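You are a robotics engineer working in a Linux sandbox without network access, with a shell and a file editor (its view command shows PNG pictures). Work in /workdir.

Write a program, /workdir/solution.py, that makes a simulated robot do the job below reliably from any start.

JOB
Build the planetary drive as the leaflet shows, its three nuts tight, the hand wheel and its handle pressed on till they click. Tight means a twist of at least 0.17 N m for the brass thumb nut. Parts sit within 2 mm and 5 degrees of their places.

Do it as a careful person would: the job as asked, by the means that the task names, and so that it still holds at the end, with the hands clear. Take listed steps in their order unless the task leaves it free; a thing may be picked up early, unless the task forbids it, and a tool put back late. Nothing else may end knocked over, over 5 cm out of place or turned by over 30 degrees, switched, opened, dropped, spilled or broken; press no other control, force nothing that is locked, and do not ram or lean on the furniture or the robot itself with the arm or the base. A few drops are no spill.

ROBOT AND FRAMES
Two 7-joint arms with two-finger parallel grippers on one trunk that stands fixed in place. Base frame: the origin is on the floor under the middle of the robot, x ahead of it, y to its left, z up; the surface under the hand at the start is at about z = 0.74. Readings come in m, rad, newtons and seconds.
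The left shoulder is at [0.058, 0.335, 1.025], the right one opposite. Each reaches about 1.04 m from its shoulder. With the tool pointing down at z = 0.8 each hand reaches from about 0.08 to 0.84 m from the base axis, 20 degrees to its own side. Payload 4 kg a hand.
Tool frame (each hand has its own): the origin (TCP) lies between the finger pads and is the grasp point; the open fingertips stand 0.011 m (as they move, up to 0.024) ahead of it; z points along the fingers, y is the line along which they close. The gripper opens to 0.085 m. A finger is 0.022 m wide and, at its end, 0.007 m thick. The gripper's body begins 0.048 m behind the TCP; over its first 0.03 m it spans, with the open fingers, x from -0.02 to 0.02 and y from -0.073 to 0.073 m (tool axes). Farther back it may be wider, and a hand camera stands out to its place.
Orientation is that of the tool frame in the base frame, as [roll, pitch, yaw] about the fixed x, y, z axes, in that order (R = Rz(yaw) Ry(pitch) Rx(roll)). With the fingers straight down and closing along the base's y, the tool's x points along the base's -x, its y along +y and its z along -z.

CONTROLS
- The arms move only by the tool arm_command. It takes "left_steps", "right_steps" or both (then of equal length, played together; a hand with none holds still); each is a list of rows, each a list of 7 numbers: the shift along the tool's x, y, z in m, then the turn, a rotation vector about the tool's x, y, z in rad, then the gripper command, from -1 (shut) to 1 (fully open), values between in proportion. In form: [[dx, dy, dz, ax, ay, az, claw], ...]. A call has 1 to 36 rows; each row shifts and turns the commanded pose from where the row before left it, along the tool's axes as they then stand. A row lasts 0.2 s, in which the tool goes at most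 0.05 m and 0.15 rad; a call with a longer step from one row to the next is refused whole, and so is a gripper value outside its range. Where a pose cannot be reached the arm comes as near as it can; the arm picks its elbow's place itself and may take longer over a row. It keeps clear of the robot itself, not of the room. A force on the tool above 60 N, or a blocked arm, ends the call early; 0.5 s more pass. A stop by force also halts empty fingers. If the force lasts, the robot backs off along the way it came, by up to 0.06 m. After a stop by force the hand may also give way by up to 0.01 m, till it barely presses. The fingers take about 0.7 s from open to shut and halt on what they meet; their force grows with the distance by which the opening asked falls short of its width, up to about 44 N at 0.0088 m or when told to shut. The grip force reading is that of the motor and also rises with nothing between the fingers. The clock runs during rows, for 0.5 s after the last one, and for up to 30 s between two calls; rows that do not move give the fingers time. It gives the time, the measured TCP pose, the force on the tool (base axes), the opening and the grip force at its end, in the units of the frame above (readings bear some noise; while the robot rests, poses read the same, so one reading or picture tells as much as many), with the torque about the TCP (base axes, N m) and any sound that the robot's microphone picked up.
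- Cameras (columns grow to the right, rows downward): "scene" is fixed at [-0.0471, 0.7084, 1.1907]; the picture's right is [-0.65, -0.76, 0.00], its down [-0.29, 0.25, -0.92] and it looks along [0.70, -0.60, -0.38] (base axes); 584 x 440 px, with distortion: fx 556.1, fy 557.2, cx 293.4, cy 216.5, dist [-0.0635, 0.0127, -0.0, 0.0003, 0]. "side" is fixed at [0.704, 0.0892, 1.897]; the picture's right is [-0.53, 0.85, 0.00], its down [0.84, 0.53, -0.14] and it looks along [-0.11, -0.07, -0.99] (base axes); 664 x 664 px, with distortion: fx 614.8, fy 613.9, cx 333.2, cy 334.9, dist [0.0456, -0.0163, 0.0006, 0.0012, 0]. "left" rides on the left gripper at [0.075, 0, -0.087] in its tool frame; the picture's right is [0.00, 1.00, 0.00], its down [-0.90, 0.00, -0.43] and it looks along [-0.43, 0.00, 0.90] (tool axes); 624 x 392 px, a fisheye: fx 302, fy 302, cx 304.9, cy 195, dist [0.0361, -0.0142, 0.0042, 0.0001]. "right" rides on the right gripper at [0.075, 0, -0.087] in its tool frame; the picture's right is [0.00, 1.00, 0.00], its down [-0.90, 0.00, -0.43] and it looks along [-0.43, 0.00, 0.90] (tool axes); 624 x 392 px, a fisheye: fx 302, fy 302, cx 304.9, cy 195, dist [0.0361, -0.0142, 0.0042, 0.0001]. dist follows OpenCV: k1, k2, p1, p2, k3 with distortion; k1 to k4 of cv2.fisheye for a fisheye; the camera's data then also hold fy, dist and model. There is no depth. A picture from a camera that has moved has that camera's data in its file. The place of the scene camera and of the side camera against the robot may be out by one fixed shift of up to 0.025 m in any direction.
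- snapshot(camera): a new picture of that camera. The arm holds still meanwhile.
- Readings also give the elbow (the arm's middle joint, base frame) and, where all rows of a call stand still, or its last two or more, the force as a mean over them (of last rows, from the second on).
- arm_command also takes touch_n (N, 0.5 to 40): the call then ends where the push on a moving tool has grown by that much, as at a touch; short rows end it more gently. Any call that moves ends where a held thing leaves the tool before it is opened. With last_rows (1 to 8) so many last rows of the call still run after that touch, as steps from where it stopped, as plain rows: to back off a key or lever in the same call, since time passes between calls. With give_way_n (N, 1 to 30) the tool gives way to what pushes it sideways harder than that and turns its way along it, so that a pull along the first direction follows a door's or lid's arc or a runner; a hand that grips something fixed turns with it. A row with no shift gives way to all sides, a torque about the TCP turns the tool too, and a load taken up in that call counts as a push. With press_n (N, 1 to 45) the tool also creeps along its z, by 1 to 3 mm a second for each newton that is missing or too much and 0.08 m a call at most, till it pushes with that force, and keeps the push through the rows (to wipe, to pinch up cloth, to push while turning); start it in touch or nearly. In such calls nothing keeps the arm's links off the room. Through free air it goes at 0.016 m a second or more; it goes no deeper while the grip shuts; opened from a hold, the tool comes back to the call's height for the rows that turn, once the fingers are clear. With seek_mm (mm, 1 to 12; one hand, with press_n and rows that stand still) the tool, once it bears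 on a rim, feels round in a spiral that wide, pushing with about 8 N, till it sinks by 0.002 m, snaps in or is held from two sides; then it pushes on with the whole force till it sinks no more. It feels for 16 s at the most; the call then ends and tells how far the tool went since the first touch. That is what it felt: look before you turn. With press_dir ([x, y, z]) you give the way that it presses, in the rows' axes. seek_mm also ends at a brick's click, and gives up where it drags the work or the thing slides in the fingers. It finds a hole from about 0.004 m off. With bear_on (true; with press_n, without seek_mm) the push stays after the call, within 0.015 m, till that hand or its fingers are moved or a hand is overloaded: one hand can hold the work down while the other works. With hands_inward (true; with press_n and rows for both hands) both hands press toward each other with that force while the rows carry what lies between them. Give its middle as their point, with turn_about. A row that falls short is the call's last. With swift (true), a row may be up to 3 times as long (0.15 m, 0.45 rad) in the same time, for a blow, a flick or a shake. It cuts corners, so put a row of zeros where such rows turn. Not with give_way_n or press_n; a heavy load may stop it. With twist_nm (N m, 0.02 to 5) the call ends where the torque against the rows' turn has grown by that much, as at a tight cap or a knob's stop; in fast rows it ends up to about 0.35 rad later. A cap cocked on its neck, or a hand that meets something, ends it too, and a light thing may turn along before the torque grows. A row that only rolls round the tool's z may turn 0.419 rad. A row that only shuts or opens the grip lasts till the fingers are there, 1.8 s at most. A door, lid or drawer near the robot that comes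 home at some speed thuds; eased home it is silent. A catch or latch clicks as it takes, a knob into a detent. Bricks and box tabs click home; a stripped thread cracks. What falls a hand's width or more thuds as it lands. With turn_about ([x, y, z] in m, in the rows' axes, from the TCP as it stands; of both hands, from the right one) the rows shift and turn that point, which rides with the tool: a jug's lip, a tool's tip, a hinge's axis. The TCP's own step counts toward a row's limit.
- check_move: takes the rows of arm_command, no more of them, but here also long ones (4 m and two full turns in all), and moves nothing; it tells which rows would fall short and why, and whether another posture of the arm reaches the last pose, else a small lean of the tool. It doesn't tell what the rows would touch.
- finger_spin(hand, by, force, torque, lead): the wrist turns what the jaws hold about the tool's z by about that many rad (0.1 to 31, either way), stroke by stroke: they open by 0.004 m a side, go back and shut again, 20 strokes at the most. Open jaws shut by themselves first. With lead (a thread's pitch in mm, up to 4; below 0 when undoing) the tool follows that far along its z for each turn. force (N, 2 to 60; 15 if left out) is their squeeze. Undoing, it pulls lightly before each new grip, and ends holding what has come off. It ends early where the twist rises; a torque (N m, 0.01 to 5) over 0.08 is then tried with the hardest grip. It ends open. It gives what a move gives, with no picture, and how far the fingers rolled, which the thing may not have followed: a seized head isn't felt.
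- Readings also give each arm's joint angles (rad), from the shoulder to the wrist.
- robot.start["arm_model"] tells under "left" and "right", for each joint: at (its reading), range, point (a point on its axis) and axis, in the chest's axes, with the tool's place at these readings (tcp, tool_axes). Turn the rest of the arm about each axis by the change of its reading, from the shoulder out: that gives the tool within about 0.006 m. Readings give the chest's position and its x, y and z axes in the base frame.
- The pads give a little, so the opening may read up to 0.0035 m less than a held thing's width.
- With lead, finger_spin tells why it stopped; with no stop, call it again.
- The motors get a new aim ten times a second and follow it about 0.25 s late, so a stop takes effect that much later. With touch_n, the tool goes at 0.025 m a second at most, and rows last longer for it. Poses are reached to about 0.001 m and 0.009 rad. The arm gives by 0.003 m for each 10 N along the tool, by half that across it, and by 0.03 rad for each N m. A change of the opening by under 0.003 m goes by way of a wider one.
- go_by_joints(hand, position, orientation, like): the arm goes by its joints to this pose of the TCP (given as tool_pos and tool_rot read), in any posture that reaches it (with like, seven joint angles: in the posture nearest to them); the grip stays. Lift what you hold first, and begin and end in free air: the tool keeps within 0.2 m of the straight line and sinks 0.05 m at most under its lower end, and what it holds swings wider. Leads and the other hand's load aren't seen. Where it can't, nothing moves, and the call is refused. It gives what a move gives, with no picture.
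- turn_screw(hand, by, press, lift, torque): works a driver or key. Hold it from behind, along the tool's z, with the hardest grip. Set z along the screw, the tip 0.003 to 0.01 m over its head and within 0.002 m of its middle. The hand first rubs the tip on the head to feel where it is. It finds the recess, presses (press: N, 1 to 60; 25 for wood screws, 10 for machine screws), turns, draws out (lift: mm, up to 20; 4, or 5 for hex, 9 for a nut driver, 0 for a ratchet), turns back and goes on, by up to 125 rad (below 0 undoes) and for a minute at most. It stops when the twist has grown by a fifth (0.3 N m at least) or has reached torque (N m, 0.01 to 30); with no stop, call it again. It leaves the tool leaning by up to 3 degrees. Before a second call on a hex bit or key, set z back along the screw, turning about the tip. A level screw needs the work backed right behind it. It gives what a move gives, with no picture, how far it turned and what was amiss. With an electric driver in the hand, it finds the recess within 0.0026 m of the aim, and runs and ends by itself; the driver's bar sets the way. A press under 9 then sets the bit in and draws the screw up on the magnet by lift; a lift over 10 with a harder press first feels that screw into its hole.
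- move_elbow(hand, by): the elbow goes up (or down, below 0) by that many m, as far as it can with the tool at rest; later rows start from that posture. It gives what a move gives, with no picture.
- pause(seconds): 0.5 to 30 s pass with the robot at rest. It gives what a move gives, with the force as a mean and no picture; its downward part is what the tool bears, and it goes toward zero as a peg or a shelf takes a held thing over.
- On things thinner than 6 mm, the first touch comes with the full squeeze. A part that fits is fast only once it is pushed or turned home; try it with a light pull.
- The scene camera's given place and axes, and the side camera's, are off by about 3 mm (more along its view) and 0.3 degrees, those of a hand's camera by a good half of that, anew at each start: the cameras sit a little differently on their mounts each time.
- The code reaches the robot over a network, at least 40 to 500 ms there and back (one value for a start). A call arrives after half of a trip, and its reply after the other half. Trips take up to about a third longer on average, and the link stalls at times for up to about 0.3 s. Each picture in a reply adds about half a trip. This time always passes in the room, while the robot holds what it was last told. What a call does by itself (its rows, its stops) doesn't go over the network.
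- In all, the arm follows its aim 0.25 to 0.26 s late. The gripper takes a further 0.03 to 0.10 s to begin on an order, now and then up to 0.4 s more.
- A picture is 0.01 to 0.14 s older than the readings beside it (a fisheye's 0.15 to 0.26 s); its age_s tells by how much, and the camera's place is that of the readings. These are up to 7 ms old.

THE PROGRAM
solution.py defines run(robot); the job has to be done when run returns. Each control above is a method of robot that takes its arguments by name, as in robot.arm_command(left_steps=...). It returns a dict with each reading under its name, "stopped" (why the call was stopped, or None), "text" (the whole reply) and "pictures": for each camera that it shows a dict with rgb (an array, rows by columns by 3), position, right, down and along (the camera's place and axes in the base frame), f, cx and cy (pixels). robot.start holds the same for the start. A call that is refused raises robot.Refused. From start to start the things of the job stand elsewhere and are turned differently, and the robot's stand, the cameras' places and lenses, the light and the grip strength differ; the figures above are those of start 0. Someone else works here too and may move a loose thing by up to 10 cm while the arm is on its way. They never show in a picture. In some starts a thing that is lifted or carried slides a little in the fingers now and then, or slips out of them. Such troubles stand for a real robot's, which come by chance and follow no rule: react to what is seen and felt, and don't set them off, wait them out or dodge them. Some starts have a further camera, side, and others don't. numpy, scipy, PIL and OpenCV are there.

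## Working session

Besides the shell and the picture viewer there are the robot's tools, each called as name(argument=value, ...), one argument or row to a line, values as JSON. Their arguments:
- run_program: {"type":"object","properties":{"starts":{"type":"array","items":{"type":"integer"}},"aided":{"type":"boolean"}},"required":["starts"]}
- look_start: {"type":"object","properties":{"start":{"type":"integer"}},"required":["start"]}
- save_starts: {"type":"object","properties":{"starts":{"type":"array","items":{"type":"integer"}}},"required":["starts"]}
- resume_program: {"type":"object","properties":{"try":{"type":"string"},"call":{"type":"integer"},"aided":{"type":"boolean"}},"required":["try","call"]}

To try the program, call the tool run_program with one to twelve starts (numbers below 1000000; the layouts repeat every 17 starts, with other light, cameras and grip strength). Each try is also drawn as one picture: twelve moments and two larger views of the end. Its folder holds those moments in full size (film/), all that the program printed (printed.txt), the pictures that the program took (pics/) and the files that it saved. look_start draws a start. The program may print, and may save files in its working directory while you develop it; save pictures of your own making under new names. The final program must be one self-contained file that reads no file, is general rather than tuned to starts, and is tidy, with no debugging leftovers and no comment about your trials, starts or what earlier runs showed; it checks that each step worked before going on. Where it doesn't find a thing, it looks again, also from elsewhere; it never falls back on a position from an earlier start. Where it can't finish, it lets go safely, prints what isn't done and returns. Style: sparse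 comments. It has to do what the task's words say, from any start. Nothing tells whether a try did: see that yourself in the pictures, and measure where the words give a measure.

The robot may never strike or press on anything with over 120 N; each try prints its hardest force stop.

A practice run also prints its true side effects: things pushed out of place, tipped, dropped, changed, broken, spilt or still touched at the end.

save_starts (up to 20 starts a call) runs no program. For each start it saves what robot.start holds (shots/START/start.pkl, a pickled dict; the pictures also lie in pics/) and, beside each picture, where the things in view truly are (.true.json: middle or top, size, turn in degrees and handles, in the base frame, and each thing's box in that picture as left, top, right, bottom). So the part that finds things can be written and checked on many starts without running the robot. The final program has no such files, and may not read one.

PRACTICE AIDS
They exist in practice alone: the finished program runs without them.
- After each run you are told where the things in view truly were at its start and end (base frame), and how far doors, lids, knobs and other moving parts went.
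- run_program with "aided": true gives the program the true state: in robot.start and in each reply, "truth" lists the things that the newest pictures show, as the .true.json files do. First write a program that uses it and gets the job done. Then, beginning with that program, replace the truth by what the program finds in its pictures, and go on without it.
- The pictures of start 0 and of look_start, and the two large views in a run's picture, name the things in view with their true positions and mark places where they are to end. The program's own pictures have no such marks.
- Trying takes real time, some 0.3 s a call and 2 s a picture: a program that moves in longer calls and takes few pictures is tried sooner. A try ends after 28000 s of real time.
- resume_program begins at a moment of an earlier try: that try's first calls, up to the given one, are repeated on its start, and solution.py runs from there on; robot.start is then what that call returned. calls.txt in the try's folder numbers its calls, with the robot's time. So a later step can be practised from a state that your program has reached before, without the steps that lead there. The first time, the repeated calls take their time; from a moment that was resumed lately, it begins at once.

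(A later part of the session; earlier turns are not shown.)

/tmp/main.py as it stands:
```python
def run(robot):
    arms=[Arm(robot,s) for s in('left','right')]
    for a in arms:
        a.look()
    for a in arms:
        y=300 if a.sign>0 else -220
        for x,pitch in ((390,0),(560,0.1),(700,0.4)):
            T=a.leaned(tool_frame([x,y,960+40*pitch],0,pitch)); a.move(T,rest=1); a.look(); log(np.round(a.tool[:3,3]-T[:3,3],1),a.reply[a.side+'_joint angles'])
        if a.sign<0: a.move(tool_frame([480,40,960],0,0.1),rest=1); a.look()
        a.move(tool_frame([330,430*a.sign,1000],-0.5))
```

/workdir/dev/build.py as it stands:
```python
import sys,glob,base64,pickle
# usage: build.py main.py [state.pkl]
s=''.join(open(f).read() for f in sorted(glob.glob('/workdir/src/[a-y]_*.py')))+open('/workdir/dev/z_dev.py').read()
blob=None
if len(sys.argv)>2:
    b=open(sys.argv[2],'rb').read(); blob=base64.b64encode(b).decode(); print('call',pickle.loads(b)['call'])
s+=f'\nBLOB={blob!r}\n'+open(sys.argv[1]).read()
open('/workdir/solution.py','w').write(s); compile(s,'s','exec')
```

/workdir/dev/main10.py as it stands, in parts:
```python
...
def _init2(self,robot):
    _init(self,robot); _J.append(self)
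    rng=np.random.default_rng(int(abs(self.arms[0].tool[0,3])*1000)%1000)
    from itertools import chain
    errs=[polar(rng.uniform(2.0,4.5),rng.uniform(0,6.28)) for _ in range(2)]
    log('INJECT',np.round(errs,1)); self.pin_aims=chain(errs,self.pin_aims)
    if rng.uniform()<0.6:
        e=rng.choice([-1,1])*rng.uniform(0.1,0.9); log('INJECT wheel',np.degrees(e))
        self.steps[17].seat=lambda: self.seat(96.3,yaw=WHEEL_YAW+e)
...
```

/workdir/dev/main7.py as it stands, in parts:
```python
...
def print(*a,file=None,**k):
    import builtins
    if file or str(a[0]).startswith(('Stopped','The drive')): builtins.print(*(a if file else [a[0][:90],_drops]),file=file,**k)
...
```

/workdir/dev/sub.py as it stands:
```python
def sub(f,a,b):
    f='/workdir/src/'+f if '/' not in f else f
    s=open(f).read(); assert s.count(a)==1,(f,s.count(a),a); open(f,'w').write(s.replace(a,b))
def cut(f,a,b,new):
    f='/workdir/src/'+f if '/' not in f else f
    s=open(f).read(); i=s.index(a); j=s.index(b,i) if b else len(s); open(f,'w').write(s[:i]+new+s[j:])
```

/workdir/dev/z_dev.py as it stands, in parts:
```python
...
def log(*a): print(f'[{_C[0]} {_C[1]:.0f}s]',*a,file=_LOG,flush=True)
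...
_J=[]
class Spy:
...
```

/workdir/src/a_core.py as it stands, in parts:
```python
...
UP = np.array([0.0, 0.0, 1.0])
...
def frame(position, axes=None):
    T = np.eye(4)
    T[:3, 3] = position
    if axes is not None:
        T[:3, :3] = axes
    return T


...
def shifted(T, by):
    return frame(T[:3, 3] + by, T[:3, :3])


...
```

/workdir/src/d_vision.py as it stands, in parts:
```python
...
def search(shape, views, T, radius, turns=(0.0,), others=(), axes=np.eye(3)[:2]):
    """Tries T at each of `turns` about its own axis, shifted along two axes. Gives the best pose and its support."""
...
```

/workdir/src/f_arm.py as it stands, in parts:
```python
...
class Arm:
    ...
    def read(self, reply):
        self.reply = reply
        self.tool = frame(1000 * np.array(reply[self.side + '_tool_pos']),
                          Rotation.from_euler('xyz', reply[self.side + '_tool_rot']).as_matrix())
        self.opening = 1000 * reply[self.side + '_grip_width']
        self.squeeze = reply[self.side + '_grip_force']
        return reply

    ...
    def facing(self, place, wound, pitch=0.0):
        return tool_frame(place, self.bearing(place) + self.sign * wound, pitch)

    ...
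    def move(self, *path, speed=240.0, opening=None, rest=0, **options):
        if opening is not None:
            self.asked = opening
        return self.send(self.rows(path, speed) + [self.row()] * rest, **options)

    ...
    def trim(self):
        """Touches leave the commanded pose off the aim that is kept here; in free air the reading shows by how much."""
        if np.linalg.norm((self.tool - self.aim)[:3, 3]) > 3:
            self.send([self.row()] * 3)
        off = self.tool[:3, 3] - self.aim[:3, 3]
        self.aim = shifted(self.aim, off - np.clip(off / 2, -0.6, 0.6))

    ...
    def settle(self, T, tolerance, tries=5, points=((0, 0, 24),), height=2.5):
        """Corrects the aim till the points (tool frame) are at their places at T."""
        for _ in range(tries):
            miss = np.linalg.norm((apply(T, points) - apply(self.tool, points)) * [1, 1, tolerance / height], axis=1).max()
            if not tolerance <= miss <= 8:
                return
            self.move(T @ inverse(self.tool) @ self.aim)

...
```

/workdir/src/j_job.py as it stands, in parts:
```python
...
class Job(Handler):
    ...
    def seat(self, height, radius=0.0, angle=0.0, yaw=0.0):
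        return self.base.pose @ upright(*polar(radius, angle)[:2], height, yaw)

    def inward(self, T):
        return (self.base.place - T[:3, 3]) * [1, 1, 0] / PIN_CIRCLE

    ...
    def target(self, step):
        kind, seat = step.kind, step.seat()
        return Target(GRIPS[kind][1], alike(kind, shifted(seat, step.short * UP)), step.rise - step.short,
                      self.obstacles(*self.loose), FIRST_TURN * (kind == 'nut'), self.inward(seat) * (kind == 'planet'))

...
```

```bash
cd /workdir; cat > dev/drift.py <<'EOF'
import re,glob,sys,numpy as np,collections
np.set_printoptions(suppress=True,precision=2,linewidth=180)
R=collections.defaultdict(list)
for f in sorted(glob.glob('/workdir/runs/0[2-9]*/log.txt')):
    if int(f.split('/')[-2][:3])<28 or '037' in f: continue
    kind=side=None; over=None; touch=False
    for l in open(f):
        m=re.search(r'pick (.+) (left|right) ',l)
        if m: kind,side=m.groups()
        m=re.search(r'over seat: yaw (\S+) lean (\S+) \[([^\]]+)\]',l)
        if m: over=np.array(m.group(3).split(),float); yaw=float(m.group(1)); lean=float(m.group(2)); touch=False
        if 'touch' in l and over is not None: touch=True
        m=re.search(r'lowered \[([^\]]+)\]',l)
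        if m and over is not None:
            lo=np.array(m.group(1).split(),float)
            R[kind,side].append([*over[:2],*(lo-over),touch,lean,yaw]); over=None
for k,v in sorted(R.items()):
    v=np.array(v); print(k,len(v),'over',v[:,:2].mean(0),'drift',v[:,2:5].mean(0),'sd',v[:,2:4].std(0),'touch',v[:,5].mean().round(2),'lean',v[:,6].mean().round(1))
for k in (('handle','left'),('handle','right')):
    print(k); print(np.array(R[k]))
EOF
python dev/drift.py; sed -n '/===== 18/,+45p' runs/046_start174/log.txt | cut -c1-260
```

```text
('bearing', 'left') 20 over [-0.09  0.09] drift [ -0.06  -0.15 -16.67] sd [0.54 0.66] touch 0.0 lean 1.0
('bearing', 'right') 52 over [0.01 0.02] drift [  0.11  -0.   -12.63] sd [0.51 0.52] touch 0.0 lean 0.4
('bridge', 'left') 37 over [0.03 0.1 ] drift [  0.03  -0.25 -27.49] sd [0.65 0.54] touch 0.03 lean 2.5
('handle', 'left') 5 over [-0.1   0.08] drift [  1.1   -0.55 -16.39] sd [0.58 0.98] touch 0.8 lean 3.6
('handle', 'right') 35 over [ 0.11 -0.1 ] drift [  0.95  -0.13 -14.08] sd [0.85 0.62] touch 0.83 lean 3.5
('nut', 'left') 30 over [0.02 0.03] drift [-0.11 -0.15 -5.89] sd [0.36 0.43] touch 0.87 lean 3.3
('nut', 'right') 54 over [ 0.01 -0.01] drift [-0.04  0.02 -6.  ] sd [0.45 0.45] touch 0.81 lean 1.1
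('planet', 'left') 139 over [0.03 0.02] drift [ -0.11  -0.03 -17.27] sd [0.68 0.57] touch 0.19 lean 0.9
('planet', 'right') 93 over [-0.02 -0.1 ] drift [ -0.05   0.05 -17.59] sd [0.67 0.75] touch 0.16 lean 2.3
('pulley carrier', 'left') 36 over [ 0.01 -0.02] drift [ 0.21 -0.24 -8.45] sd [0.46 0.47] touch 0.0 lean 0.0
('pulley carrier', 'right') 3 over [ 0.39 -0.05] drift [ 0.17  0.13 -8.57] sd [0.33 0.15] touch 0.0 lean 0.0
('ring', 'left') 62 over [-0.03 -0.03] drift [  0.2   -0.1  -57.45] sd [0.59 0.58] touch 0.15 lean 0.1
('ring', 'right') 15 over [ 0.18 -0.1 ] drift [ -0.08   0.23 -45.45] sd [0.32 0.72] touch 0.13 lean 0.0
('sun', 'left') 3 over [0.14 0.09] drift [ -0.45   0.53 -16.6 ] sd [0.17 0.65] touch 0.0 lean 0.0
('sun', 'right') 31 over [ 0.04 -0.05] drift [ -0.01  -0.07 -15.6 ] sd [0.65 0.5 ] touch 0.06 lean 0.7
('sun carrier', 'left') 18 over [-0.06 -0.01] drift [ -0.04  -0.03 -16.77] sd [0.47 0.61] touch 0.11 lean 1.7
('sun carrier', 'right') 19 over [0.02 0.01] drift [  0.04  -0.21 -15.51] sd [0.5  0.43] touch 0.11 lean 0.5
('wheel', 'left') 10 over [-0.06 -0.03] drift [  0.34  -0.2  -12.59] sd [0.66 0.39] touch 0.9 lean 1.5
('wheel', 'right') 16 over [ 0.1  -0.05] drift [  0.32   0.23 -11.94] sd [0.41 0.55] touch 0.62 lean 0.8
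('handle', 'left')
[[  0.14  -0.1    1.06  -1.41 -18.59   1.    12.     2.89]
 [  0.19   0.45   1.41  -1.73 -18.96   0.     6.     3.14]
 [ -0.18  -0.2    0.86  -0.4   -6.9    1.     0.     3.96]
 [ -0.46   0.07   1.97  -0.26 -18.61   1.     0.    -0.27]
 [ -0.18   0.17   0.22   1.04 -18.9    1.     0.     4.19]]
('handle', 'right')
[[  0.54   1.02   1.12  -1.07 -17.9    1.     0.    -4.45]
 [ -0.09   0.1    1.84  -0.18 -17.86   1.    12.    -3.13]
 [ -0.06   0.08   0.5    0.   -19.2    1.     0.    -4.44]
 [ -0.3    0.28  -0.1   -0.7  -19.5    1.     0.    -4.45]
 [  0.13  -0.85   0.69   0.08  -4.3    1.     9.    -3.66]
 [  0.28  -0.39   0.49  -0.13  -5.69   1.     9.    -3.66]
 [  0.84   0.09   0.84  -1.12  -5.48   1.     9.    -3.66]
 [  0.04  -0.9    0.07  -0.33  -4.88   1.     9.    -3.66]
 [  0.54  -1.21   0.77  -1.06 -18.68   1.     9.    -3.66]
 [  0.27  -0.15  -0.26   1.03 -19.4    0.     0.    -4.45]
 [ -1.08   0.08   0.3   -0.42 -18.1    1.     0.    -2.09]
 [  0.15   0.39   0.87  -0.52 -19.5    1.     0.    -3.4 ]
 [ -0.15  -0.35   0.62   0.24 -18.91   1.     0.    -3.67]
 [ -0.1   -0.05   0.91  -0.36 -18.1    1.     9.    -3.4 ]
 [  0.21   0.26   0.3   -0.7  -19.     1.     3.    -3.93]
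 [  0.35   0.17   0.9    0.3  -19.8    1.     0.    -3.92]
 [  0.19  -0.01   1.24   0.39 -18.89   0.     0.    -4.45]
 [  0.57  -0.14   0.96  -0.21 -19.29   0.     0.     0.01]
 [ -0.19  -0.35   1.3   -0.03 -18.56   1.    12.    -3.13]
 [  0.27  -0.27   0.59   0.74 -17.9    1.     0.     0.27]
 [ -0.36   0.2    1.1   -0.64 -17.8    0.     0.     0.51]
 [  0.38   0.1    0.96   0.45 -18.58   0.    12.    -3.14]
 [ -0.36   0.28   1.48  -0.69  -4.69   1.     9.    -0.01]
 [  0.51  -0.49   1.26   0.17  -5.5    1.     0.    -4.19]
 [  0.04   0.4    1.7   -0.87 -18.2    1.     0.     0.26]
 [ -0.13   0.     5.08  -0.38 -14.57   1.     9.    -3.14]
 [  0.36  -0.01   0.88  -1.4   -6.3    1.     0.     0.01]
 [  0.14  -0.38   1.01   0.38  -5.7    1.     0.    -4.17]
 [  0.13  -0.38   0.87   0.12 -17.89   1.     0.     0.27]
 [  0.03   0.01   1.51   0.05  -5.47   1.     9.    -3.4 ]
 [  0.05  -0.13   0.89   1.19  -5.7    1.     1.    -4.46]
 [  0.28  -0.27   1.14   0.67 -19.1    0.     0.     0.55]
 [  0.4   -0.03   0.5    0.9   -5.7    1.     0.    -1.83]
 [  0.23  -0.21   0.94  -0.07  -7.3    1.     0.    -4.17]
 [ -0.42  -0.22   0.04  -0.39 -19.2    1.     0.     0.28]]
[589 1020s] ===== 18 handle
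[589 1020s] direct [4.6]
[589 1020s] pick handle right [ 826. -231.  740.] yaw -3.14 lean 9
[593 1029s]    (look 91 right) [ 0.2  1.3  0.1  0.3 -0.1  1.3 -0.1]
[593 1029s]   seen handle [-1.8  0.3  0. ] score 0.63 colour 0.96
[598 1034s]   gripped 18.8 err [1.5 1.1 0.5] F [ 0.6  0.9 -0.4] G 33.7
[601 1040s]    (look 92 right) [ 0.7  0.9  0.2  0.8 -0.1  1.3 -0.6]
[601 1040s]   hold fixed [0.3 0.1 0.1] [-0.  0.  0.] 0.46; moved [0.3 0.1 0.1] [ 0. -0.  0.] 0.46; free [ 0.5  0.1 -0.5] [-0.  -0.9 -0. ] 0.47;
[603 1041s]   over seat: yaw -3.14 lean 9 [-0.13  0.   18.38] rot [-0.1 -0.1 -0.2] F [ 0.1 -0.9 -0.3] w 18.8
[604 1043s]    ! arm_command ['stopped in row 1 (right hand): touch']
[604 1043s]   lowered [ 4.95 -0.38  3.81] rot [ 0.1 -0.6 -0.3] F [0.9 0.  1.7] w 18.8
[605 1044s]   lowered [6.89 0.83 2.84] rot [ 0.3 -1.1 -0.4] F [-0.8 -2.5 12.4] w 18.8
[606 1045s]   lowered [9.25 0.78 0.88] rot [ 0.5 -1.8 -0.4] F [-0.8 -5.6 26.5] w 18.8
[606 1045s]   ASIDE after [1.9 0.6 0. ]
[606 1045s] TROUBLE the handle does not go into its place
[608 1046s]    ! check_move ['every row is in reach']
[608 1046s] set down at [455. 100. 740.] needed -9 limit 58 wound 4.0
[610 1051s]    ! arm_command ['stopped in row 1 (right hand): touch']
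[610 1051s]   down [-0.7 -0.5 -0.9] stopped in row 1 (right hand): the force on the tool changed by as much as was asked; the commanded pose now lies on the row's line, as far along as the tool got [1.014, 0.871, 0.213, 1.459, -0.063, 0.726, -0.841]
[617 1064s]    (look 93 left) [ 0.1  0.9 -0.7  1.   0.6  1.4  2.7]
[619 1068s]    (look 94 left) [ 0.3  0.9 -0.4  1.   0.3  1.3  1.4]
[621 1071s]    (look 95 left) [ 0.4  0.9 -0.1  1.   0.1  1.3  0. ]
[623 1074s]    (look 96 left) [ 0.5  0.9  0.3  1.  -0.2  1.3 -1.3]
[623 1074s]   built wheel [-0.48 -0.03 -0.67] yaw 1.5 score 0.45
[623 1074s] STATE 18 call 623
[623 1074s] ===== 18 handle
[623 1074s] direct [0.2]
[623 1074s] pick handle left [454.  99. 740.] yaw 4.19 lean 0
[626 1078s]    (look 97 left) [ 0.7  0.7  0.2  1.8 -0.2  0.7 -1.4]
[626 1078s]   seen handle [5.5 6.5 0. ] score 0.24 colour 1.00
[626 1078s] TROUBLE the handle is not where it was
[629 1081s]    (look 98 left) [ 0.7  0.5  0.2  1.7 -0.1  1.  -1.3]
[631 1085s]    (look 99 left) [ 0.4  0.5 -0.1  1.7  0.1  1.  -0. ]
[633 1089s]    (look 100 left) [ 0.2  0.5 -0.5  1.7  0.3  1.   1.2]
[635 1092s]    (look 101 left) [-0.   0.7 -0.9  1.7  0.6  1.1  2.5]
[635 1092s]   seen handle [-3.2 -2.3  0. ] score 0.26 colour 0.99
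[635 1092s]     stray handle misfit 0.04 tilt 86 at [458.  99. 750.] low 1.0 score 0.48
[635 1092s]     stray handle misfit 0.05 tilt 69 at [457.  99. 750.] low -1.7 score 0.42
[635 1092s]     stray handle misfit 0.10 tilt 123 at [458.  99. 753.] low -1.2 score 0.37
[635 1092s]     stray handle misfit 0.11 tilt 80 at [456.  98. 754.] low 4.2 score 0.33
[635 1092s]     stray handle misfit 0.38 tilt 7 at [458. 101. 750.] low -3.6 score 0.26
[635 1092s]     stray handle misfit 0.31 tilt 8 at [458.  99. 752.] low -1.9 score 0.25
[635 1092s]     stray handle misfit 0.41 tilt 176 at [457.  97. 748.] low -4.2 score 0.26
[635 1092s]     stray handle misfit 0.40 tilt 176 at [457.  97. 748.] low -4.3 score 0.27
[637 1096s]    (look 102 left) [ 0.   0.8 -0.8  1.7  0.7  0.9  2.4]
[639 1099s]    (look 103 left) [ 0.2  0.7 -0.4  1.8  0.4  0.8  1.2]
[674 1153s] ===== 18 handle
[674 1153s] direct [0.2]
[674 1153s] pick handle left [455.  94. 740.] yaw 3.97 lean 0
[676 1157s]    (look 114 left) [ 1.   0.7  0.7  1.8 -0.6  0.8 -0.8]
[676 1157s]   seen handle [ 0.1 -0.4  0. ] score 0.63 colour 0.91
[680 1162s]   gripped 18.8 err [ 0.4 -0.2 -0.2] F [-0.1 -0.6  0. ] G 34.0
[683 1166s]    (look 115 left) [ 0.7  0.9  0.7  1.1 -0.5  1.4 -0.9]
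[683 1166s]   hold fixed [-0.   0.3  0. ] [-0. -0. -0.] 0.44; moved [-0.   0.3  0. ] [-0. -0.  0.] 0.44; free [ 0.   0.3 -0.2] [ 0.  -0.4 -0. ] 0.45;
[687 1169s]   over seat: yaw 3.96 lean 0 [-0.18 -0.2  17.87] rot [0.6 0.1 0. ] F [-0.5  0.6  0.3] w 18.8
[688 1171s]    ! arm_command ['stopped in row 1 (left hand): touch']
[688 1171s]   lowered [ 0.68 -0.6  10.97] rot [ 0.4  0.  -0.1] F [ 0.7 -0.1  0. ] w 18.8
[688 1171s]   ASIDE after [2.2 3.6 0. ]
[688 1171s] TROUBLE the handle does not go into its place
[689 1171s]    ! check_move ['every row is in reach']
[689 1171s] set down at [455. 100. 740.] needed 0 limit 58 wound 4.7
[691 1176s]    ! arm_command ['stopped in row 1 (left hand): touch']
[691 1176s]   down [-0.6  1.5  0.8] stopped in row 1 (left hand): the force on the tool changed by as much as was asked; the commanded pose now lies on the row's line, as far along as the tool got [0.946, 0.792, 0.658, 1.833, -0.688, 0.763, -0.958]
[695 1180s]    (look 116 left) [ 0.7  0.9  0.7  1.1 -0.6  1.4 -1.1]
[697 1183s]    (look 117 left) [ 0.6  0.8  0.4  1.  -0.3  1.3  0.2]
[699 1187s]    (look 118 left) [ 0.5  0.8  0.1  1.  -0.   1.3  1.6]
[701 1191s]    (look 119 left) [ 0.3  0.8 -0.3  1.   0.2  1.3  2.9]
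[701 1191s]   built wheel [ 0.05 -0.07 -0.26] yaw -1.0 score 0.47
[701 1191s] STATE 18 call 701
[701 1191s] ===== 18 handle
[701 1191s] direct [0.2]
[701 1191s] pick handle left [454. 101. 740.] yaw -0.26 lean 0
[704 1195s]    (look 120 left) [ 0.3  0.7 -0.3  1.8  0.3  0.7  2.6]
[704 1195s]   seen handle [-4.7 -7.9  0. ] score 0.56 colour 1.00
[708 1199s]   gripped 18.7 err [ 1.  -0.6 -0.8] F [0.2 0.3 0.8] G 34.3
[711 1203s]    (look 121 left) [ 0.3  0.8 -0.3  1.   0.3  1.3  2.8]
[711 1203s]   hold fixed [0.1 0.3 0. ] [0. 0. 0.] 0.53; moved [0.1 0.4 0. ] [0. 0. 0.] 0.53; free [ 0.3  0.4 -0.2] [-0.   0.3 -0. ] 0.53;
[712 1204s]   over seat: yaw -0.27 lean 0 [-0.46  0.07 17.67] rot [-0.1 -0.1  0.4] F [-0.5  0.2  0.2] w 18.7
[713 1206s]    ! arm_command ['heard: snap', 'stopped in row 1 (left hand): touch']
[713 1206s]   lowered [ 1.51 -0.19 -0.94] rot [-0.1 -0.6  0.4] F [-0.4 -0.5  1.7] w 18.7
[717 1209s]    (look 122 left) [ 0.3  0.8 -0.3  1.   0.3  1.3  2.8]
[717 1209s]   built handle [0.07 0.16 0.35] yaw 0.0 score 0.53
[719 1211s]    (look 123 left) [ 0.3  0.8 -0.4  1.   0.3  1.3  2.9]
[721 1215s]    (look 124 left) [ 0.4  0.8 -0.   1.   0.   1.3  1.5]
[723 1218s]    (look 125 left) [ 0.6  0.8  0.3  1.1 -0.3  1.3  0.2]
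[725 1221s]    (look 126 left) [ 0.7  0.9  0.7  1.1 -0.5  1.4 -1.2]
[725 1221s]   crank off -15.2 radius 17.7 score 0.49
[730 1228s]   cranked left 0.0 [-0.1 -0.4 -0.4] 9.6
[734 1231s]    (look 127 left) [ 0.7  0.9  0.6  1.1 -0.5  1.4 -1.2]
[736 1235s]    (look 128 left) [ 0.5  0.8  0.3  1.  -0.2  1.3  0.2]
[738 1238s]    (look 129 left) [ 0.4  0.8 -0.   1.   0.   1.3  1.5]
[740 1242s]    (look 130 left) [ 0.3  0.8 -0.4  1.   0.3  1.3  2.9]
```

```bash
cd /workdir; cat > dev/main11.py <<'EOF'
# free-air drift of a short descent at the handle's height (run aided)
def run(robot):
    job=Job(Spy(robot)); _J.append(job)
    for arm in job.arms[::-1]:
        for wound in (0.3,1.5,3.0,4.3):
            for z in (902,872):
                T=arm.facing(np.array([615.,-28,z+25]),wound)
                arm.move(T,opening=19,rest=1); arm.trim()
                for n in range(3):
                    T=arm.facing(np.array([615.,-28,z]),wound)
                    arm.move(shifted(T,7*UP),rest=1); arm.trim()
                    arm.move(T,speed=100); arm.settle(T,0.5)
                    a=arm.tool@frame([0,0,36])
                    d=(6,12,18)[n]
                    arm.move(shifted(arm.aim,-d*UP),touch_n=12)
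                    b=arm.tool@frame([0,0,36])
                    log('DRIFT',arm.side,wound,z,d,np.round(b[:3,3]-a[:3,3],2))
        arm.move(shifted(arm.aim,120*UP)); arm.move(arm.facing(np.array([430,560*arm.sign,1000.]),3))
EOF
python dev/build.py dev/main11.py
```

```text
(no output)
```

run_program(
  starts=[52],
  aided=true,
)

```text
start 52: the program ran to its end; ended at 234 s after 234 calls; force stops 0; side effects: none; picture: runs/047_start52/film.png
truly, at the start (base frame, m): ball bearing middle [0.734, -0.114, 0.744], turned -53.0 degrees; ball bearing middle [0.31, -0.272, 0.744], turned -156.0 degrees; pulley carrier middle [0.513, 0.395, 0.758], turned 99.0 degrees; sun carrier middle [0.714, 0.002, 0.761], turned -137.0 degrees; ring gear middle [0.516, 0.198, 0.752], turned 117.0 degrees; planet gear middle [0.8, -0.314, 0.749], turned -35.0 degrees; planet gear middle [0.797, -0.072, 0.749], turned 168.0 degrees; planet gear middle [0.569, -0.217, 0.749], turned -111.0 degrees; ring gear middle [0.729, 0.186, 0.752], turned -102.0 degrees; planet gear middle [0.48, -0.018, 0.749], turned 116.0 degrees; planet gear middle [0.503, -0.163, 0.749], turned 71.0 degrees; planet gear middle [0.706, -0.393, 0.749], turned 117.0 degrees; sun gear middle [0.679, -0.144, 0.765], turned 158.0 degrees; bearing bridge middle [0.816, 0.367, 0.746], turned -72.0 degrees; brass thumb nut middle [0.375, -0.273, 0.747], turned 55.0 degrees; brass thumb nut middle [0.918, -0.31, 0.747], turned 64.0 degrees
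truly, at the end (base frame, m): ball bearing middle [0.734, -0.114, 0.744], turned -53.0 degrees; ball bearing middle [0.31, -0.272, 0.744], turned -156.0 degrees; pulley carrier middle [0.513, 0.395, 0.758], turned 99.0 degrees; sun carrier middle [0.714, 0.002, 0.761], turned -137.0 degrees; ring gear middle [0.516, 0.198, 0.752], turned 117.0 degrees; planet gear middle [0.8, -0.314, 0.749], turned -35.0 degrees; planet gear middle [0.797, -0.072, 0.749], turned 168.0 degrees; planet gear middle [0.569, -0.217, 0.749], turned -111.0 degrees; ring gear middle [0.729, 0.186, 0.752], turned -102.0 degrees; planet gear middle [0.48, -0.018, 0.749], turned 116.0 degrees; planet gear middle [0.503, -0.163, 0.749], turned 71.0 degrees; planet gear middle [0.706, -0.393, 0.749], turned 117.0 degrees; sun gear middle [0.679, -0.144, 0.765], turned 158.0 degrees; bearing bridge middle [0.816, 0.367, 0.746], turned -72.0 degrees; brass thumb nut middle [0.375, -0.273, 0.747], turned 55.0 degrees; brass thumb nut middle [0.918, -0.31, 0.747], turned 64.0 degrees
```

```bash
cd /workdir; grep DRIFT runs/047_start52/log.txt | cut -d']' -f2-
```

```text
 DRIFT right 0.3 902 6 [ 0.   0.2 -6.4]
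 DRIFT right 0.3 902 12 [ -0.6  -0.5 -12.1]
 DRIFT right 0.3 902 18 [  0.5   0.3 -17.6]
 DRIFT right 0.3 872 6 [-0.39 -0.04 -6.1 ]
 DRIFT right 0.3 872 12 [  0.7  -0.4 -11. ]
 DRIFT right 0.3 872 18 [ -0.66  -0.68 -18.4 ]
 DRIFT right 1.5 902 6 [-0.53 -0.42 -6.2 ]
 DRIFT right 1.5 902 12 [  0.48  -0.87 -12.6 ]
 DRIFT right 1.5 902 18 [ -0.64   0.48 -18.4 ]
 DRIFT right 1.5 872 6 [ 0.4  0.1 -5.6]
 DRIFT right 1.5 872 12 [ -0.2   0.6 -12.4]
 DRIFT right 1.5 872 18 [  0.2   0.1 -18.3]
 DRIFT right 3.0 902 6 [-0.4  0.3 -6.8]
 DRIFT right 3.0 902 12 [  0.2  -0.2 -12.2]
 DRIFT right 3.0 902 18 [  0.1  -0.7 -17.9]
 DRIFT right 3.0 872 6 [-0.4 -0.7 -6.8]
 DRIFT right 3.0 872 12 [ -0.53  -0.42 -12.8 ]
 DRIFT right 3.0 872 18 [ -0.3   0.1 -18.7]
 DRIFT right 4.3 902 6 [-0.3  0.8 -6.9]
 DRIFT right 4.3 902 12 [  0.27   0.37 -12.3 ]
 DRIFT right 4.3 902 18 [ -0.2  -0.7 -17.8]
 DRIFT right 4.3 872 6 [ 0.4 -0.1 -5.9]
 DRIFT right 4.3 872 12 [ -0.26  -0.36 -12.7 ]
 DRIFT right 4.3 872 18 [  0.1  -0.3 -17.9]
 DRIFT left 0.3 902 6 [-0.1 -0.1 -6.6]
 DRIFT left 0.3 902 12 [ -0.53   0.71 -12.2 ]
 DRIFT left 0.3 902 18 [ -0.21   0.35 -18.2 ]
 DRIFT left 0.3 872 6 [ 0.13 -0.08 -6.4 ]
 DRIFT left 0.3 872 12 [ -0.8   0.5 -13. ]
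 DRIFT left 0.3 872 18 [ -0.47  -0.28 -18.7 ]
 DRIFT left 1.5 902 6 [-0.83  0.33 -6.  ]
 DRIFT left 1.5 902 12 [ -0.31   1.05 -12.8 ]
 DRIFT left 1.5 902 18 [ -0.11  -0.25 -18.9 ]
 DRIFT left 1.5 872 6 [ 0.1 -0.1 -5.6]
 DRIFT left 1.5 872 12 [ -0.03   0.13 -11.5 ]
 DRIFT left 1.5 872 18 [  0.3  -0.4 -18.1]
 DRIFT left 3.0 902 6 [ 0.15  0.05 -6.4 ]
 DRIFT left 3.0 902 12 [  0.6   0.5 -11.8]
 DRIFT left 3.0 902 18 [ -0.15  -0.35 -17.9 ]
 DRIFT left 3.0 872 6 [-0.05 -0.15 -5.8 ]
 DRIFT left 3.0 872 12 [  0.2   0.1 -11.8]
 DRIFT left 3.0 872 18 [ -0.5   0.2 -17.8]
 DRIFT left 4.3 902 6 [ 0.2  0.  -6. ]
 DRIFT left 4.3 902 12 [ -0.14   0.06 -12.4 ]
 DRIFT left 4.3 902 18 [ -0.1   0.3 -17.7]
 DRIFT left 4.3 872 6 [-0.04  0.06 -7.5 ]
 DRIFT left 4.3 872 12 [  0.1  -0.2 -11.7]
 DRIFT left 4.3 872 18 [ -0.17   0.35 -18.5 ]
```

```bash
cd /workdir; cat > /tmp/e.py <<'EOF'
exec(open('/workdir/dev/sub.py').read())
sub('j_job.py',"""        kind, seat = step.kind, step.seat()
""","""        kind, seat = step.kind, step.seat()
        across = {'planet': self.inward(seat), 'handle': seat[:3, 1]}.get(kind, np.zeros(3))
""")
sub('j_job.py',"FIRST_TURN * (kind == 'nut'), self.inward(seat) * (kind == 'planet'))","FIRST_TURN * (kind == 'nut'), across)")
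EOF
python /tmp/e.py
sed -i 's/rng.uniform(2.0,4.5),rng.uniform(0,6.28)) for _ in range(2)/r,rng.uniform(0,6.28)) for r in (3.0,2.2,1.8,1.4)/; s/if rng.uniform()<0.6:/if 0:/; s/int(abs(self.arms\[0\].tool\[0,3\])\*1000)%1000/int(robot.start["pictures"]["left"]["rgb"].sum())/' dev/main10.py; cat dev/main10.py; python dev/build.py dev/main10.py
```

```text
# misses of the handle's first presses on purpose (run aided)
_run=run; _init=Job.__init__; _advance=Job.advance
def _init2(self,robot):
    _init(self,robot); _J.append(self)
    rng=np.random.default_rng(int(robot.start["pictures"]["left"]["rgb"].sum()))
    from itertools import chain
    errs=[polar(r,rng.uniform(0,6.28)) for r in (3.0,2.2,1.8,1.4)]
    log('INJECT',np.round(errs,1)); self.pin_aims=chain(errs,self.pin_aims)
    if 0:
        e=rng.choice([-1,1])*rng.uniform(0.1,0.9); log('INJECT wheel',np.degrees(e))
        self.steps[17].seat=lambda: self.seat(96.3,yaw=WHEEL_YAW+e)
def _advance2(self):
    k=min(self.done,len(self.built)); dump(self,f'{k:02d}'); log('=====',k,self.steps[k].kind); return _advance(self)
Job.__init__=_init2; Job.advance=_advance2
def run(robot): _run(Spy(robot))
```

run_program(
  starts=[174,134,58,66,67,119],
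  aided=true,
)

```text
start 174: the program ran to its end; ended at 1088 s after 648 calls; force stops 0; side effects: none; picture: runs/048_start174/film.png
truly, at the start (base frame, m): ball bearing middle [0.362, -0.08, 0.744], turned -177.0 degrees; ball bearing middle [0.411, -0.202, 0.744], turned 69.0 degrees; pulley carrier middle [0.47, 0.373, 0.758], turned 141.0 degrees; sun carrier middle [0.682, -0.037, 0.761], turned 88.0 degrees; ring gear middle [0.463, 0.222, 0.752], turned -42.0 degrees; planet gear middle [0.588, -0.078, 0.749], turned -110.0 degrees; planet gear middle [0.733, 0.14, 0.749], turned -113.0 degrees; planet gear middle [0.606, -0.233, 0.749], turned -71.0 degrees; ring gear middle [0.669, 0.295, 0.752], turned -95.0 degrees; planet gear middle [0.428, 0.06, 0.749], turned 149.0 degrees; planet gear middle [0.6, -0.015, 0.749], turned -72.0 degrees; planet gear middle [0.759, -0.131, 0.749], turned -164.0 degrees; sun gear middle [0.587, -0.171, 0.765], turned 177.0 degrees; bearing bridge middle [0.689, 0.461, 0.746], turned -170.0 degrees; brass thumb nut middle [0.673, -0.149, 0.747], turned -166.0 degrees; brass thumb nut middle [0.474, -0.357, 0.747], turned 169.0 degrees
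truly, at the end (base frame, m): ball bearing middle [0.615, 0.09, 0.827], turned -178.0 degrees; ball bearing middle [0.615, 0.09, 0.753], turned 72.0 degrees; pulley carrier middle [0.619, 0.097, 0.769], turned 151.0 degrees; sun carrier middle [0.619, 0.097, 0.791], turned 150.0 degrees; ring gear middle [0.623, 0.09, 0.808], turned -90.0 degrees; planet gear middle [0.63, 0.116, 0.779], turned 167.0 degrees; planet gear middle [0.63, 0.064, 0.779], turned -136.0 degrees; planet gear middle [0.585, 0.09, 0.804], turned 46.0 degrees; ring gear middle [0.623, 0.09, 0.783], turned -90.0 degrees; planet gear middle [0.585, 0.09, 0.779], turned 106.0 degrees; planet gear middle [0.63, 0.116, 0.804], turned -44.0 degrees; planet gear middle [0.63, 0.064, 0.804], turned 134.0 degrees; sun gear middle [0.615, 0.09, 0.82], turned -149.0 degrees; bearing bridge middle [0.607, 0.076, 0.827], turned 150.0 degrees; brass thumb nut middle [0.584, 0.144, 0.835], turned -155.0 degrees; brass thumb nut middle [0.584, 0.037, 0.835], turned 176.0 degrees
handle: the handle does not go into its place
The drive is built.

start 134: the program ran to its end; ended at 1882 s after 1046 calls; force stops 0; side effects: none; picture: runs/048_start134/film.png
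truly, at the start (base frame, m): ball bearing middle [0.359, -0.061, 0.744], turned -145.0 degrees; ball bearing middle [0.692, -0.405, 0.744], turned 11.0 degrees; pulley carrier middle [0.567, 0.334, 0.758], turned 125.0 degrees; sun carrier middle [0.664, -0.111, 0.761], turned -170.0 degrees; ring gear middle [0.578, 0.175, 0.752], turned -90.0 degrees; planet gear middle [0.453, 0.147, 0.749], turned -164.0 degrees; planet gear middle [0.529, -0.28, 0.749], turned 70.0 degrees; planet gear middle [0.429, -0.049, 0.749], turned 176.0 degrees; ring gear middle [0.73, 0.192, 0.752], turned -80.0 degrees; planet gear middle [0.97, -0.207, 0.749], turned -113.0 degrees; planet gear middle [0.523, -0.148, 0.749], turned -105.0 degrees; planet gear middle [0.754, -0.048, 0.749], turned -69.0 degrees; sun gear middle [0.705, -0.227, 0.765], turned -77.0 degrees; bearing bridge middle [0.755, 0.374, 0.746], turned -61.0 degrees; brass thumb nut middle [0.74, 0.046, 0.747], turned -36.0 degrees; brass thumb nut middle [0.751, -0.373, 0.747], turned 144.0 degrees
truly, at the end (base frame, m): ball bearing middle [0.616, -0.01, 0.827], turned -119.0 degrees; ball bearing middle [0.615, -0.009, 0.753], turned 12.0 degrees; pulley carrier middle [0.619, -0.003, 0.769], turned 151.0 degrees; sun carrier middle [0.608, -0.009, 0.791], turned -90.0 degrees; ring gear middle [0.623, -0.01, 0.808], turned -90.0 degrees; planet gear middle [0.63, 0.017, 0.779], turned -165.0 degrees; planet gear middle [0.631, 0.017, 0.804], turned 75.0 degrees; planet gear middle [0.63, -0.035, 0.779], turned 134.0 degrees; ring gear middle [0.623, -0.01, 0.783], turned -90.0 degrees; planet gear middle [0.63, -0.035, 0.804], turned -165.0 degrees; planet gear middle [0.585, -0.01, 0.779], turned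 -134.0 degrees; planet gear middle [0.585, -0.01, 0.804], turned -166.0 degrees; sun gear middle [0.616, -0.01, 0.82], turned -92.0 degrees; bearing bridge middle [0.631, -0.01, 0.827], turned -90.0 degrees; brass thumb nut middle [0.677, -0.01, 0.835], turned 74.0 degrees; brass thumb nut middle [0.584, 0.044, 0.835], turned 125.0 degrees
bearing: the right hand was stopped: stopped in row 13 (right hand): the held thing left the tool; the commanded pose is now the measured one
ring: the right hand was stopped: stopped in row 7 (right hand): the held thing left the tool; the commanded pose is now the measured one
nut: the left hand was stopped: stopped in row 7 (left hand): the held thing left the tool; the commanded pose is now the measured one
nut: the nut has slipped out
nut: the right hand was stopped: stopped in row 10 (right hand): the held thing left the tool; the commanded pose is now the measured one
nut: the right hand was stopped: stopped in row 2 (right hand): the held thing left the tool; the commanded pose is now the measured one
handle: the handle does not go into its place
handle: the handle does not go into its place
The drive is built.

start 58: the program ran to its end; ended at 1374 s after 688 calls; force stops 0; side effects: none; picture: runs/048_start58/film.png
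truly, at the start (base frame, m): ball bearing middle [0.586, -0.054, 0.744], turned 90.0 degrees; ball bearing middle [0.931, -0.174, 0.744], turned 14.0 degrees; pulley carrier middle [0.615, 0.471, 0.758], turned -165.0 degrees; sun carrier middle [0.482, 0.052, 0.761], turned 18.0 degrees; ring gear middle [0.529, 0.227, 0.752], turned 128.0 degrees; planet gear middle [0.725, 0.12, 0.749], turned 170.0 degrees; planet gear middle [0.673, -0.066, 0.749], turned 172.0 degrees; planet gear middle [0.6, -0.181, 0.749], turned -67.0 degrees; ring gear middle [0.701, 0.292, 0.752], turned -91.0 degrees; planet gear middle [0.532, -0.153, 0.749], turned 7.0 degrees; planet gear middle [0.853, -0.344, 0.749], turned 31.0 degrees; planet gear middle [0.673, -0.004, 0.749], turned 15.0 degrees; sun gear middle [0.549, -0.314, 0.765], turned 66.0 degrees; bearing bridge middle [0.798, 0.449, 0.746], turned 159.0 degrees; brass thumb nut middle [0.72, 0.069, 0.747], turned -115.0 degrees; brass thumb nut middle [0.74, 0.02, 0.747], turned -170.0 degrees
truly, at the end (base frame, m): ball bearing middle [0.615, 0.09, 0.753], turned 89.0 degrees; ball bearing middle [0.615, 0.091, 0.827], turned -19.0 degrees; pulley carrier middle [0.618, 0.097, 0.769], turned 151.0 degrees; sun carrier middle [0.618, 0.084, 0.791], turned 31.0 degrees; ring gear middle [0.611, 0.083, 0.808], turned 150.0 degrees; planet gear middle [0.63, 0.064, 0.779], turned 166.0 degrees; planet gear middle [0.629, 0.117, 0.804], turned -81.0 degrees; planet gear middle [0.585, 0.089, 0.804], turned -77.0 degrees; ring gear middle [0.624, 0.09, 0.783], turned -90.0 degrees; planet gear middle [0.585, 0.09, 0.779], turned -16.0 degrees; planet gear middle [0.63, 0.065, 0.804], turned 41.0 degrees; planet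 gear middle [0.629, 0.116, 0.779], turned -106.0 degrees; sun gear middle [0.615, 0.091, 0.82], turned 70.0 degrees; bearing bridge middle [0.607, 0.077, 0.827], turned 150.0 degrees; brass thumb nut middle [0.677, 0.09, 0.835], turned -127.0 degrees; brass thumb nut middle [0.584, 0.036, 0.835], turned 175.0 degrees
planet: the planet does not mesh
handle: the handle does not go into its place
The drive is built.

start 66: the program ran to its end; ended at 1187 s after 613 calls; force stops 0; side effects: none; picture: runs/048_start66/film.png
truly, at the start (base frame, m): ball bearing middle [0.359, -0.061, 0.744], turned -145.0 degrees; ball bearing middle [0.692, -0.405, 0.744], turned 11.0 degrees; pulley carrier middle [0.567, 0.334, 0.758], turned 125.0 degrees; sun carrier middle [0.664, -0.111, 0.761], turned -170.0 degrees; ring gear middle [0.578, 0.175, 0.752], turned -90.0 degrees; planet gear middle [0.453, 0.147, 0.749], turned -164.0 degrees; planet gear middle [0.529, -0.28, 0.749], turned 70.0 degrees; planet gear middle [0.429, -0.049, 0.749], turned 176.0 degrees; ring gear middle [0.73, 0.192, 0.752], turned -80.0 degrees; planet gear middle [0.97, -0.207, 0.749], turned -113.0 degrees; planet gear middle [0.523, -0.148, 0.749], turned -105.0 degrees; planet gear middle [0.754, -0.048, 0.749], turned -69.0 degrees; sun gear middle [0.705, -0.227, 0.765], turned -77.0 degrees; bearing bridge middle [0.755, 0.374, 0.746], turned -61.0 degrees; brass thumb nut middle [0.74, 0.046, 0.747], turned -36.0 degrees; brass thumb nut middle [0.751, -0.373, 0.747], turned 144.0 degrees
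truly, at the end (base frame, m): ball bearing middle [0.615, -0.01, 0.753], turned -145.0 degrees; ball bearing middle [0.616, -0.01, 0.827], turned 17.0 degrees; pulley carrier middle [0.619, -0.003, 0.769], turned 150.0 degrees; sun carrier middle [0.619, -0.003, 0.791], turned 149.0 degrees; ring gear middle [0.624, -0.01, 0.783], turned -90.0 degrees; planet gear middle [0.586, -0.01, 0.779], turned -165.0 degrees; planet gear middle [0.63, -0.036, 0.779], turned 47.0 degrees; planet gear middle [0.63, 0.016, 0.779], turned 166.0 degrees; ring gear middle [0.624, -0.01, 0.808], turned -90.0 degrees; planet gear middle [0.63, -0.036, 0.804], turned -130.0 degrees; planet gear middle [0.631, 0.016, 0.804], turned -131.0 degrees; planet gear middle [0.586, -0.009, 0.804], turned 48.0 degrees; sun gear middle [0.615, -0.01, 0.82], turned -66.0 degrees; bearing bridge middle [0.631, -0.01, 0.827], turned -90.0 degrees; brass thumb nut middle [0.584, 0.044, 0.835], turned -52.0 degrees; brass thumb nut middle [0.584, -0.063, 0.835], turned 155.0 degrees
ring: the ring is not where it was
planet: the left hand was stopped: stopped in row 9 (left hand): the held thing left the tool; the commanded pose is now the measured one
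The drive is built.

start 67: the program ran to its end; ended at 1290 s after 626 calls; force stops 0; side effects: none; picture: runs/048_start67/film.png
truly, at the start (base frame, m): ball bearing middle [0.507, -0.092, 0.744], turned -141.0 degrees; ball bearing middle [0.723, -0.243, 0.744], turned -65.0 degrees; pulley carrier middle [0.559, 0.502, 0.758], turned 113.0 degrees; sun carrier middle [0.682, -0.064, 0.761], turned 10.0 degrees; ring gear middle [0.492, 0.292, 0.752], turned -34.0 degrees; planet gear middle [0.499, 0.109, 0.749], turned 72.0 degrees; planet gear middle [0.779, -0.036, 0.749], turned -55.0 degrees; planet gear middle [0.605, -0.026, 0.749], turned 96.0 degrees; ring gear middle [0.702, 0.267, 0.752], turned 124.0 degrees; planet gear middle [0.415, -0.196, 0.749], turned 139.0 degrees; planet gear middle [0.569, -0.098, 0.749], turned -38.0 degrees; planet gear middle [0.398, -0.114, 0.749], turned -136.0 degrees; sun gear middle [0.819, -0.261, 0.765], turned 63.0 degrees; bearing bridge middle [0.869, 0.415, 0.746], turned -93.0 degrees; brass thumb nut middle [0.732, 0.145, 0.747], turned -112.0 degrees; brass thumb nut middle [0.587, -0.32, 0.747], turned -122.0 degrees
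truly, at the end (base frame, m): ball bearing middle [0.615, 0.09, 0.827], turned -140.0 degrees; ball bearing middle [0.615, 0.091, 0.753], turned -64.0 degrees; pulley carrier middle [0.619, 0.084, 0.769], turned 29.0 degrees; sun carrier middle [0.619, 0.084, 0.791], turned 30.0 degrees; ring gear middle [0.611, 0.097, 0.808], turned 30.0 degrees; planet gear middle [0.585, 0.09, 0.804], turned 16.0 degrees; planet gear middle [0.63, 0.064, 0.804], turned -43.0 degrees; planet gear middle [0.585, 0.091, 0.779], turned 77.0 degrees; ring gear middle [0.61, 0.082, 0.783], turned 150.0 degrees; planet gear middle [0.63, 0.065, 0.779], turned 136.0 degrees; planet gear middle [0.63, 0.116, 0.779], turned -75.0 degrees; planet gear middle [0.63, 0.116, 0.804], turned -134.0 degrees; sun gear middle [0.615, 0.09, 0.82], turned 90.0 degrees; bearing bridge middle [0.631, 0.09, 0.827], turned -90.0 degrees; brass thumb nut middle [0.677, 0.09, 0.835], turned -131.0 degrees; brass thumb nut middle [0.584, 0.144, 0.835], turned -141.0 degrees
handle: the handle does not go into its place
The drive is built.

start 119: the program ran to its end; ended at 1256 s after 716 calls; force stops 0; side effects: none; picture: runs/048_start119/film.png
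truly, at the start (base frame, m): ball bearing middle [0.509, -0.032, 0.744], turned 148.0 degrees; ball bearing middle [0.714, -0.407, 0.744], turned -123.0 degrees; pulley carrier middle [0.524, 0.461, 0.758], turned 170.0 degrees; sun carrier middle [0.763, -0.18, 0.761], turned 162.0 degrees; ring gear middle [0.53, 0.215, 0.752], turned -14.0 degrees; planet gear middle [0.553, -0.172, 0.749], turned 59.0 degrees; planet gear middle [0.497, 0.077, 0.749], turned 150.0 degrees; planet gear middle [0.507, -0.287, 0.749], turned 26.0 degrees; ring gear middle [0.726, 0.253, 0.752], turned -69.0 degrees; planet gear middle [0.559, 0.098, 0.749], turned -92.0 degrees; planet gear middle [0.794, 0.051, 0.749], turned 85.0 degrees; planet gear middle [0.568, -0.364, 0.749], turned -60.0 degrees; sun gear middle [0.636, -0.25, 0.765], turned -54.0 degrees; bearing bridge middle [0.66, 0.44, 0.746], turned 94.0 degrees; brass thumb nut middle [0.93, -0.317, 0.747], turned 84.0 degrees; brass thumb nut middle [0.84, -0.241, 0.747], turned -47.0 degrees
truly, at the end (base frame, m): ball bearing middle [0.665, 0.04, 0.827], turned 146.0 degrees; ball bearing middle [0.665, 0.04, 0.753], turned -120.0 degrees; pulley carrier middle [0.669, 0.047, 0.769], turned 151.0 degrees; sun carrier middle [0.669, 0.046, 0.791], turned 150.0 degrees; ring gear middle [0.674, 0.04, 0.808], turned -90.0 degrees; planet gear middle [0.68, 0.066, 0.779], turned 16.0 degrees; planet gear middle [0.635, 0.04, 0.779], turned 136.0 degrees; planet gear middle [0.635, 0.04, 0.804], turned 73.0 degrees; ring gear middle [0.674, 0.04, 0.783], turned -90.0 degrees; planet gear middle [0.68, 0.014, 0.779], turned -103.0 degrees; planet gear middle [0.68, 0.014, 0.804], turned 105.0 degrees; planet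 gear middle [0.68, 0.066, 0.804], turned -46.0 degrees; sun gear middle [0.665, 0.04, 0.82], turned -30.0 degrees; bearing bridge middle [0.657, 0.053, 0.827], turned 30.0 degrees; brass thumb nut middle [0.634, -0.013, 0.835], turned 75.0 degrees; brass thumb nut middle [0.634, 0.094, 0.835], turned -35.0 degrees
sun: the sun is not where it was
handle: the handle does not go into its place
handle: the handle does not go into its place
The drive is built.
```

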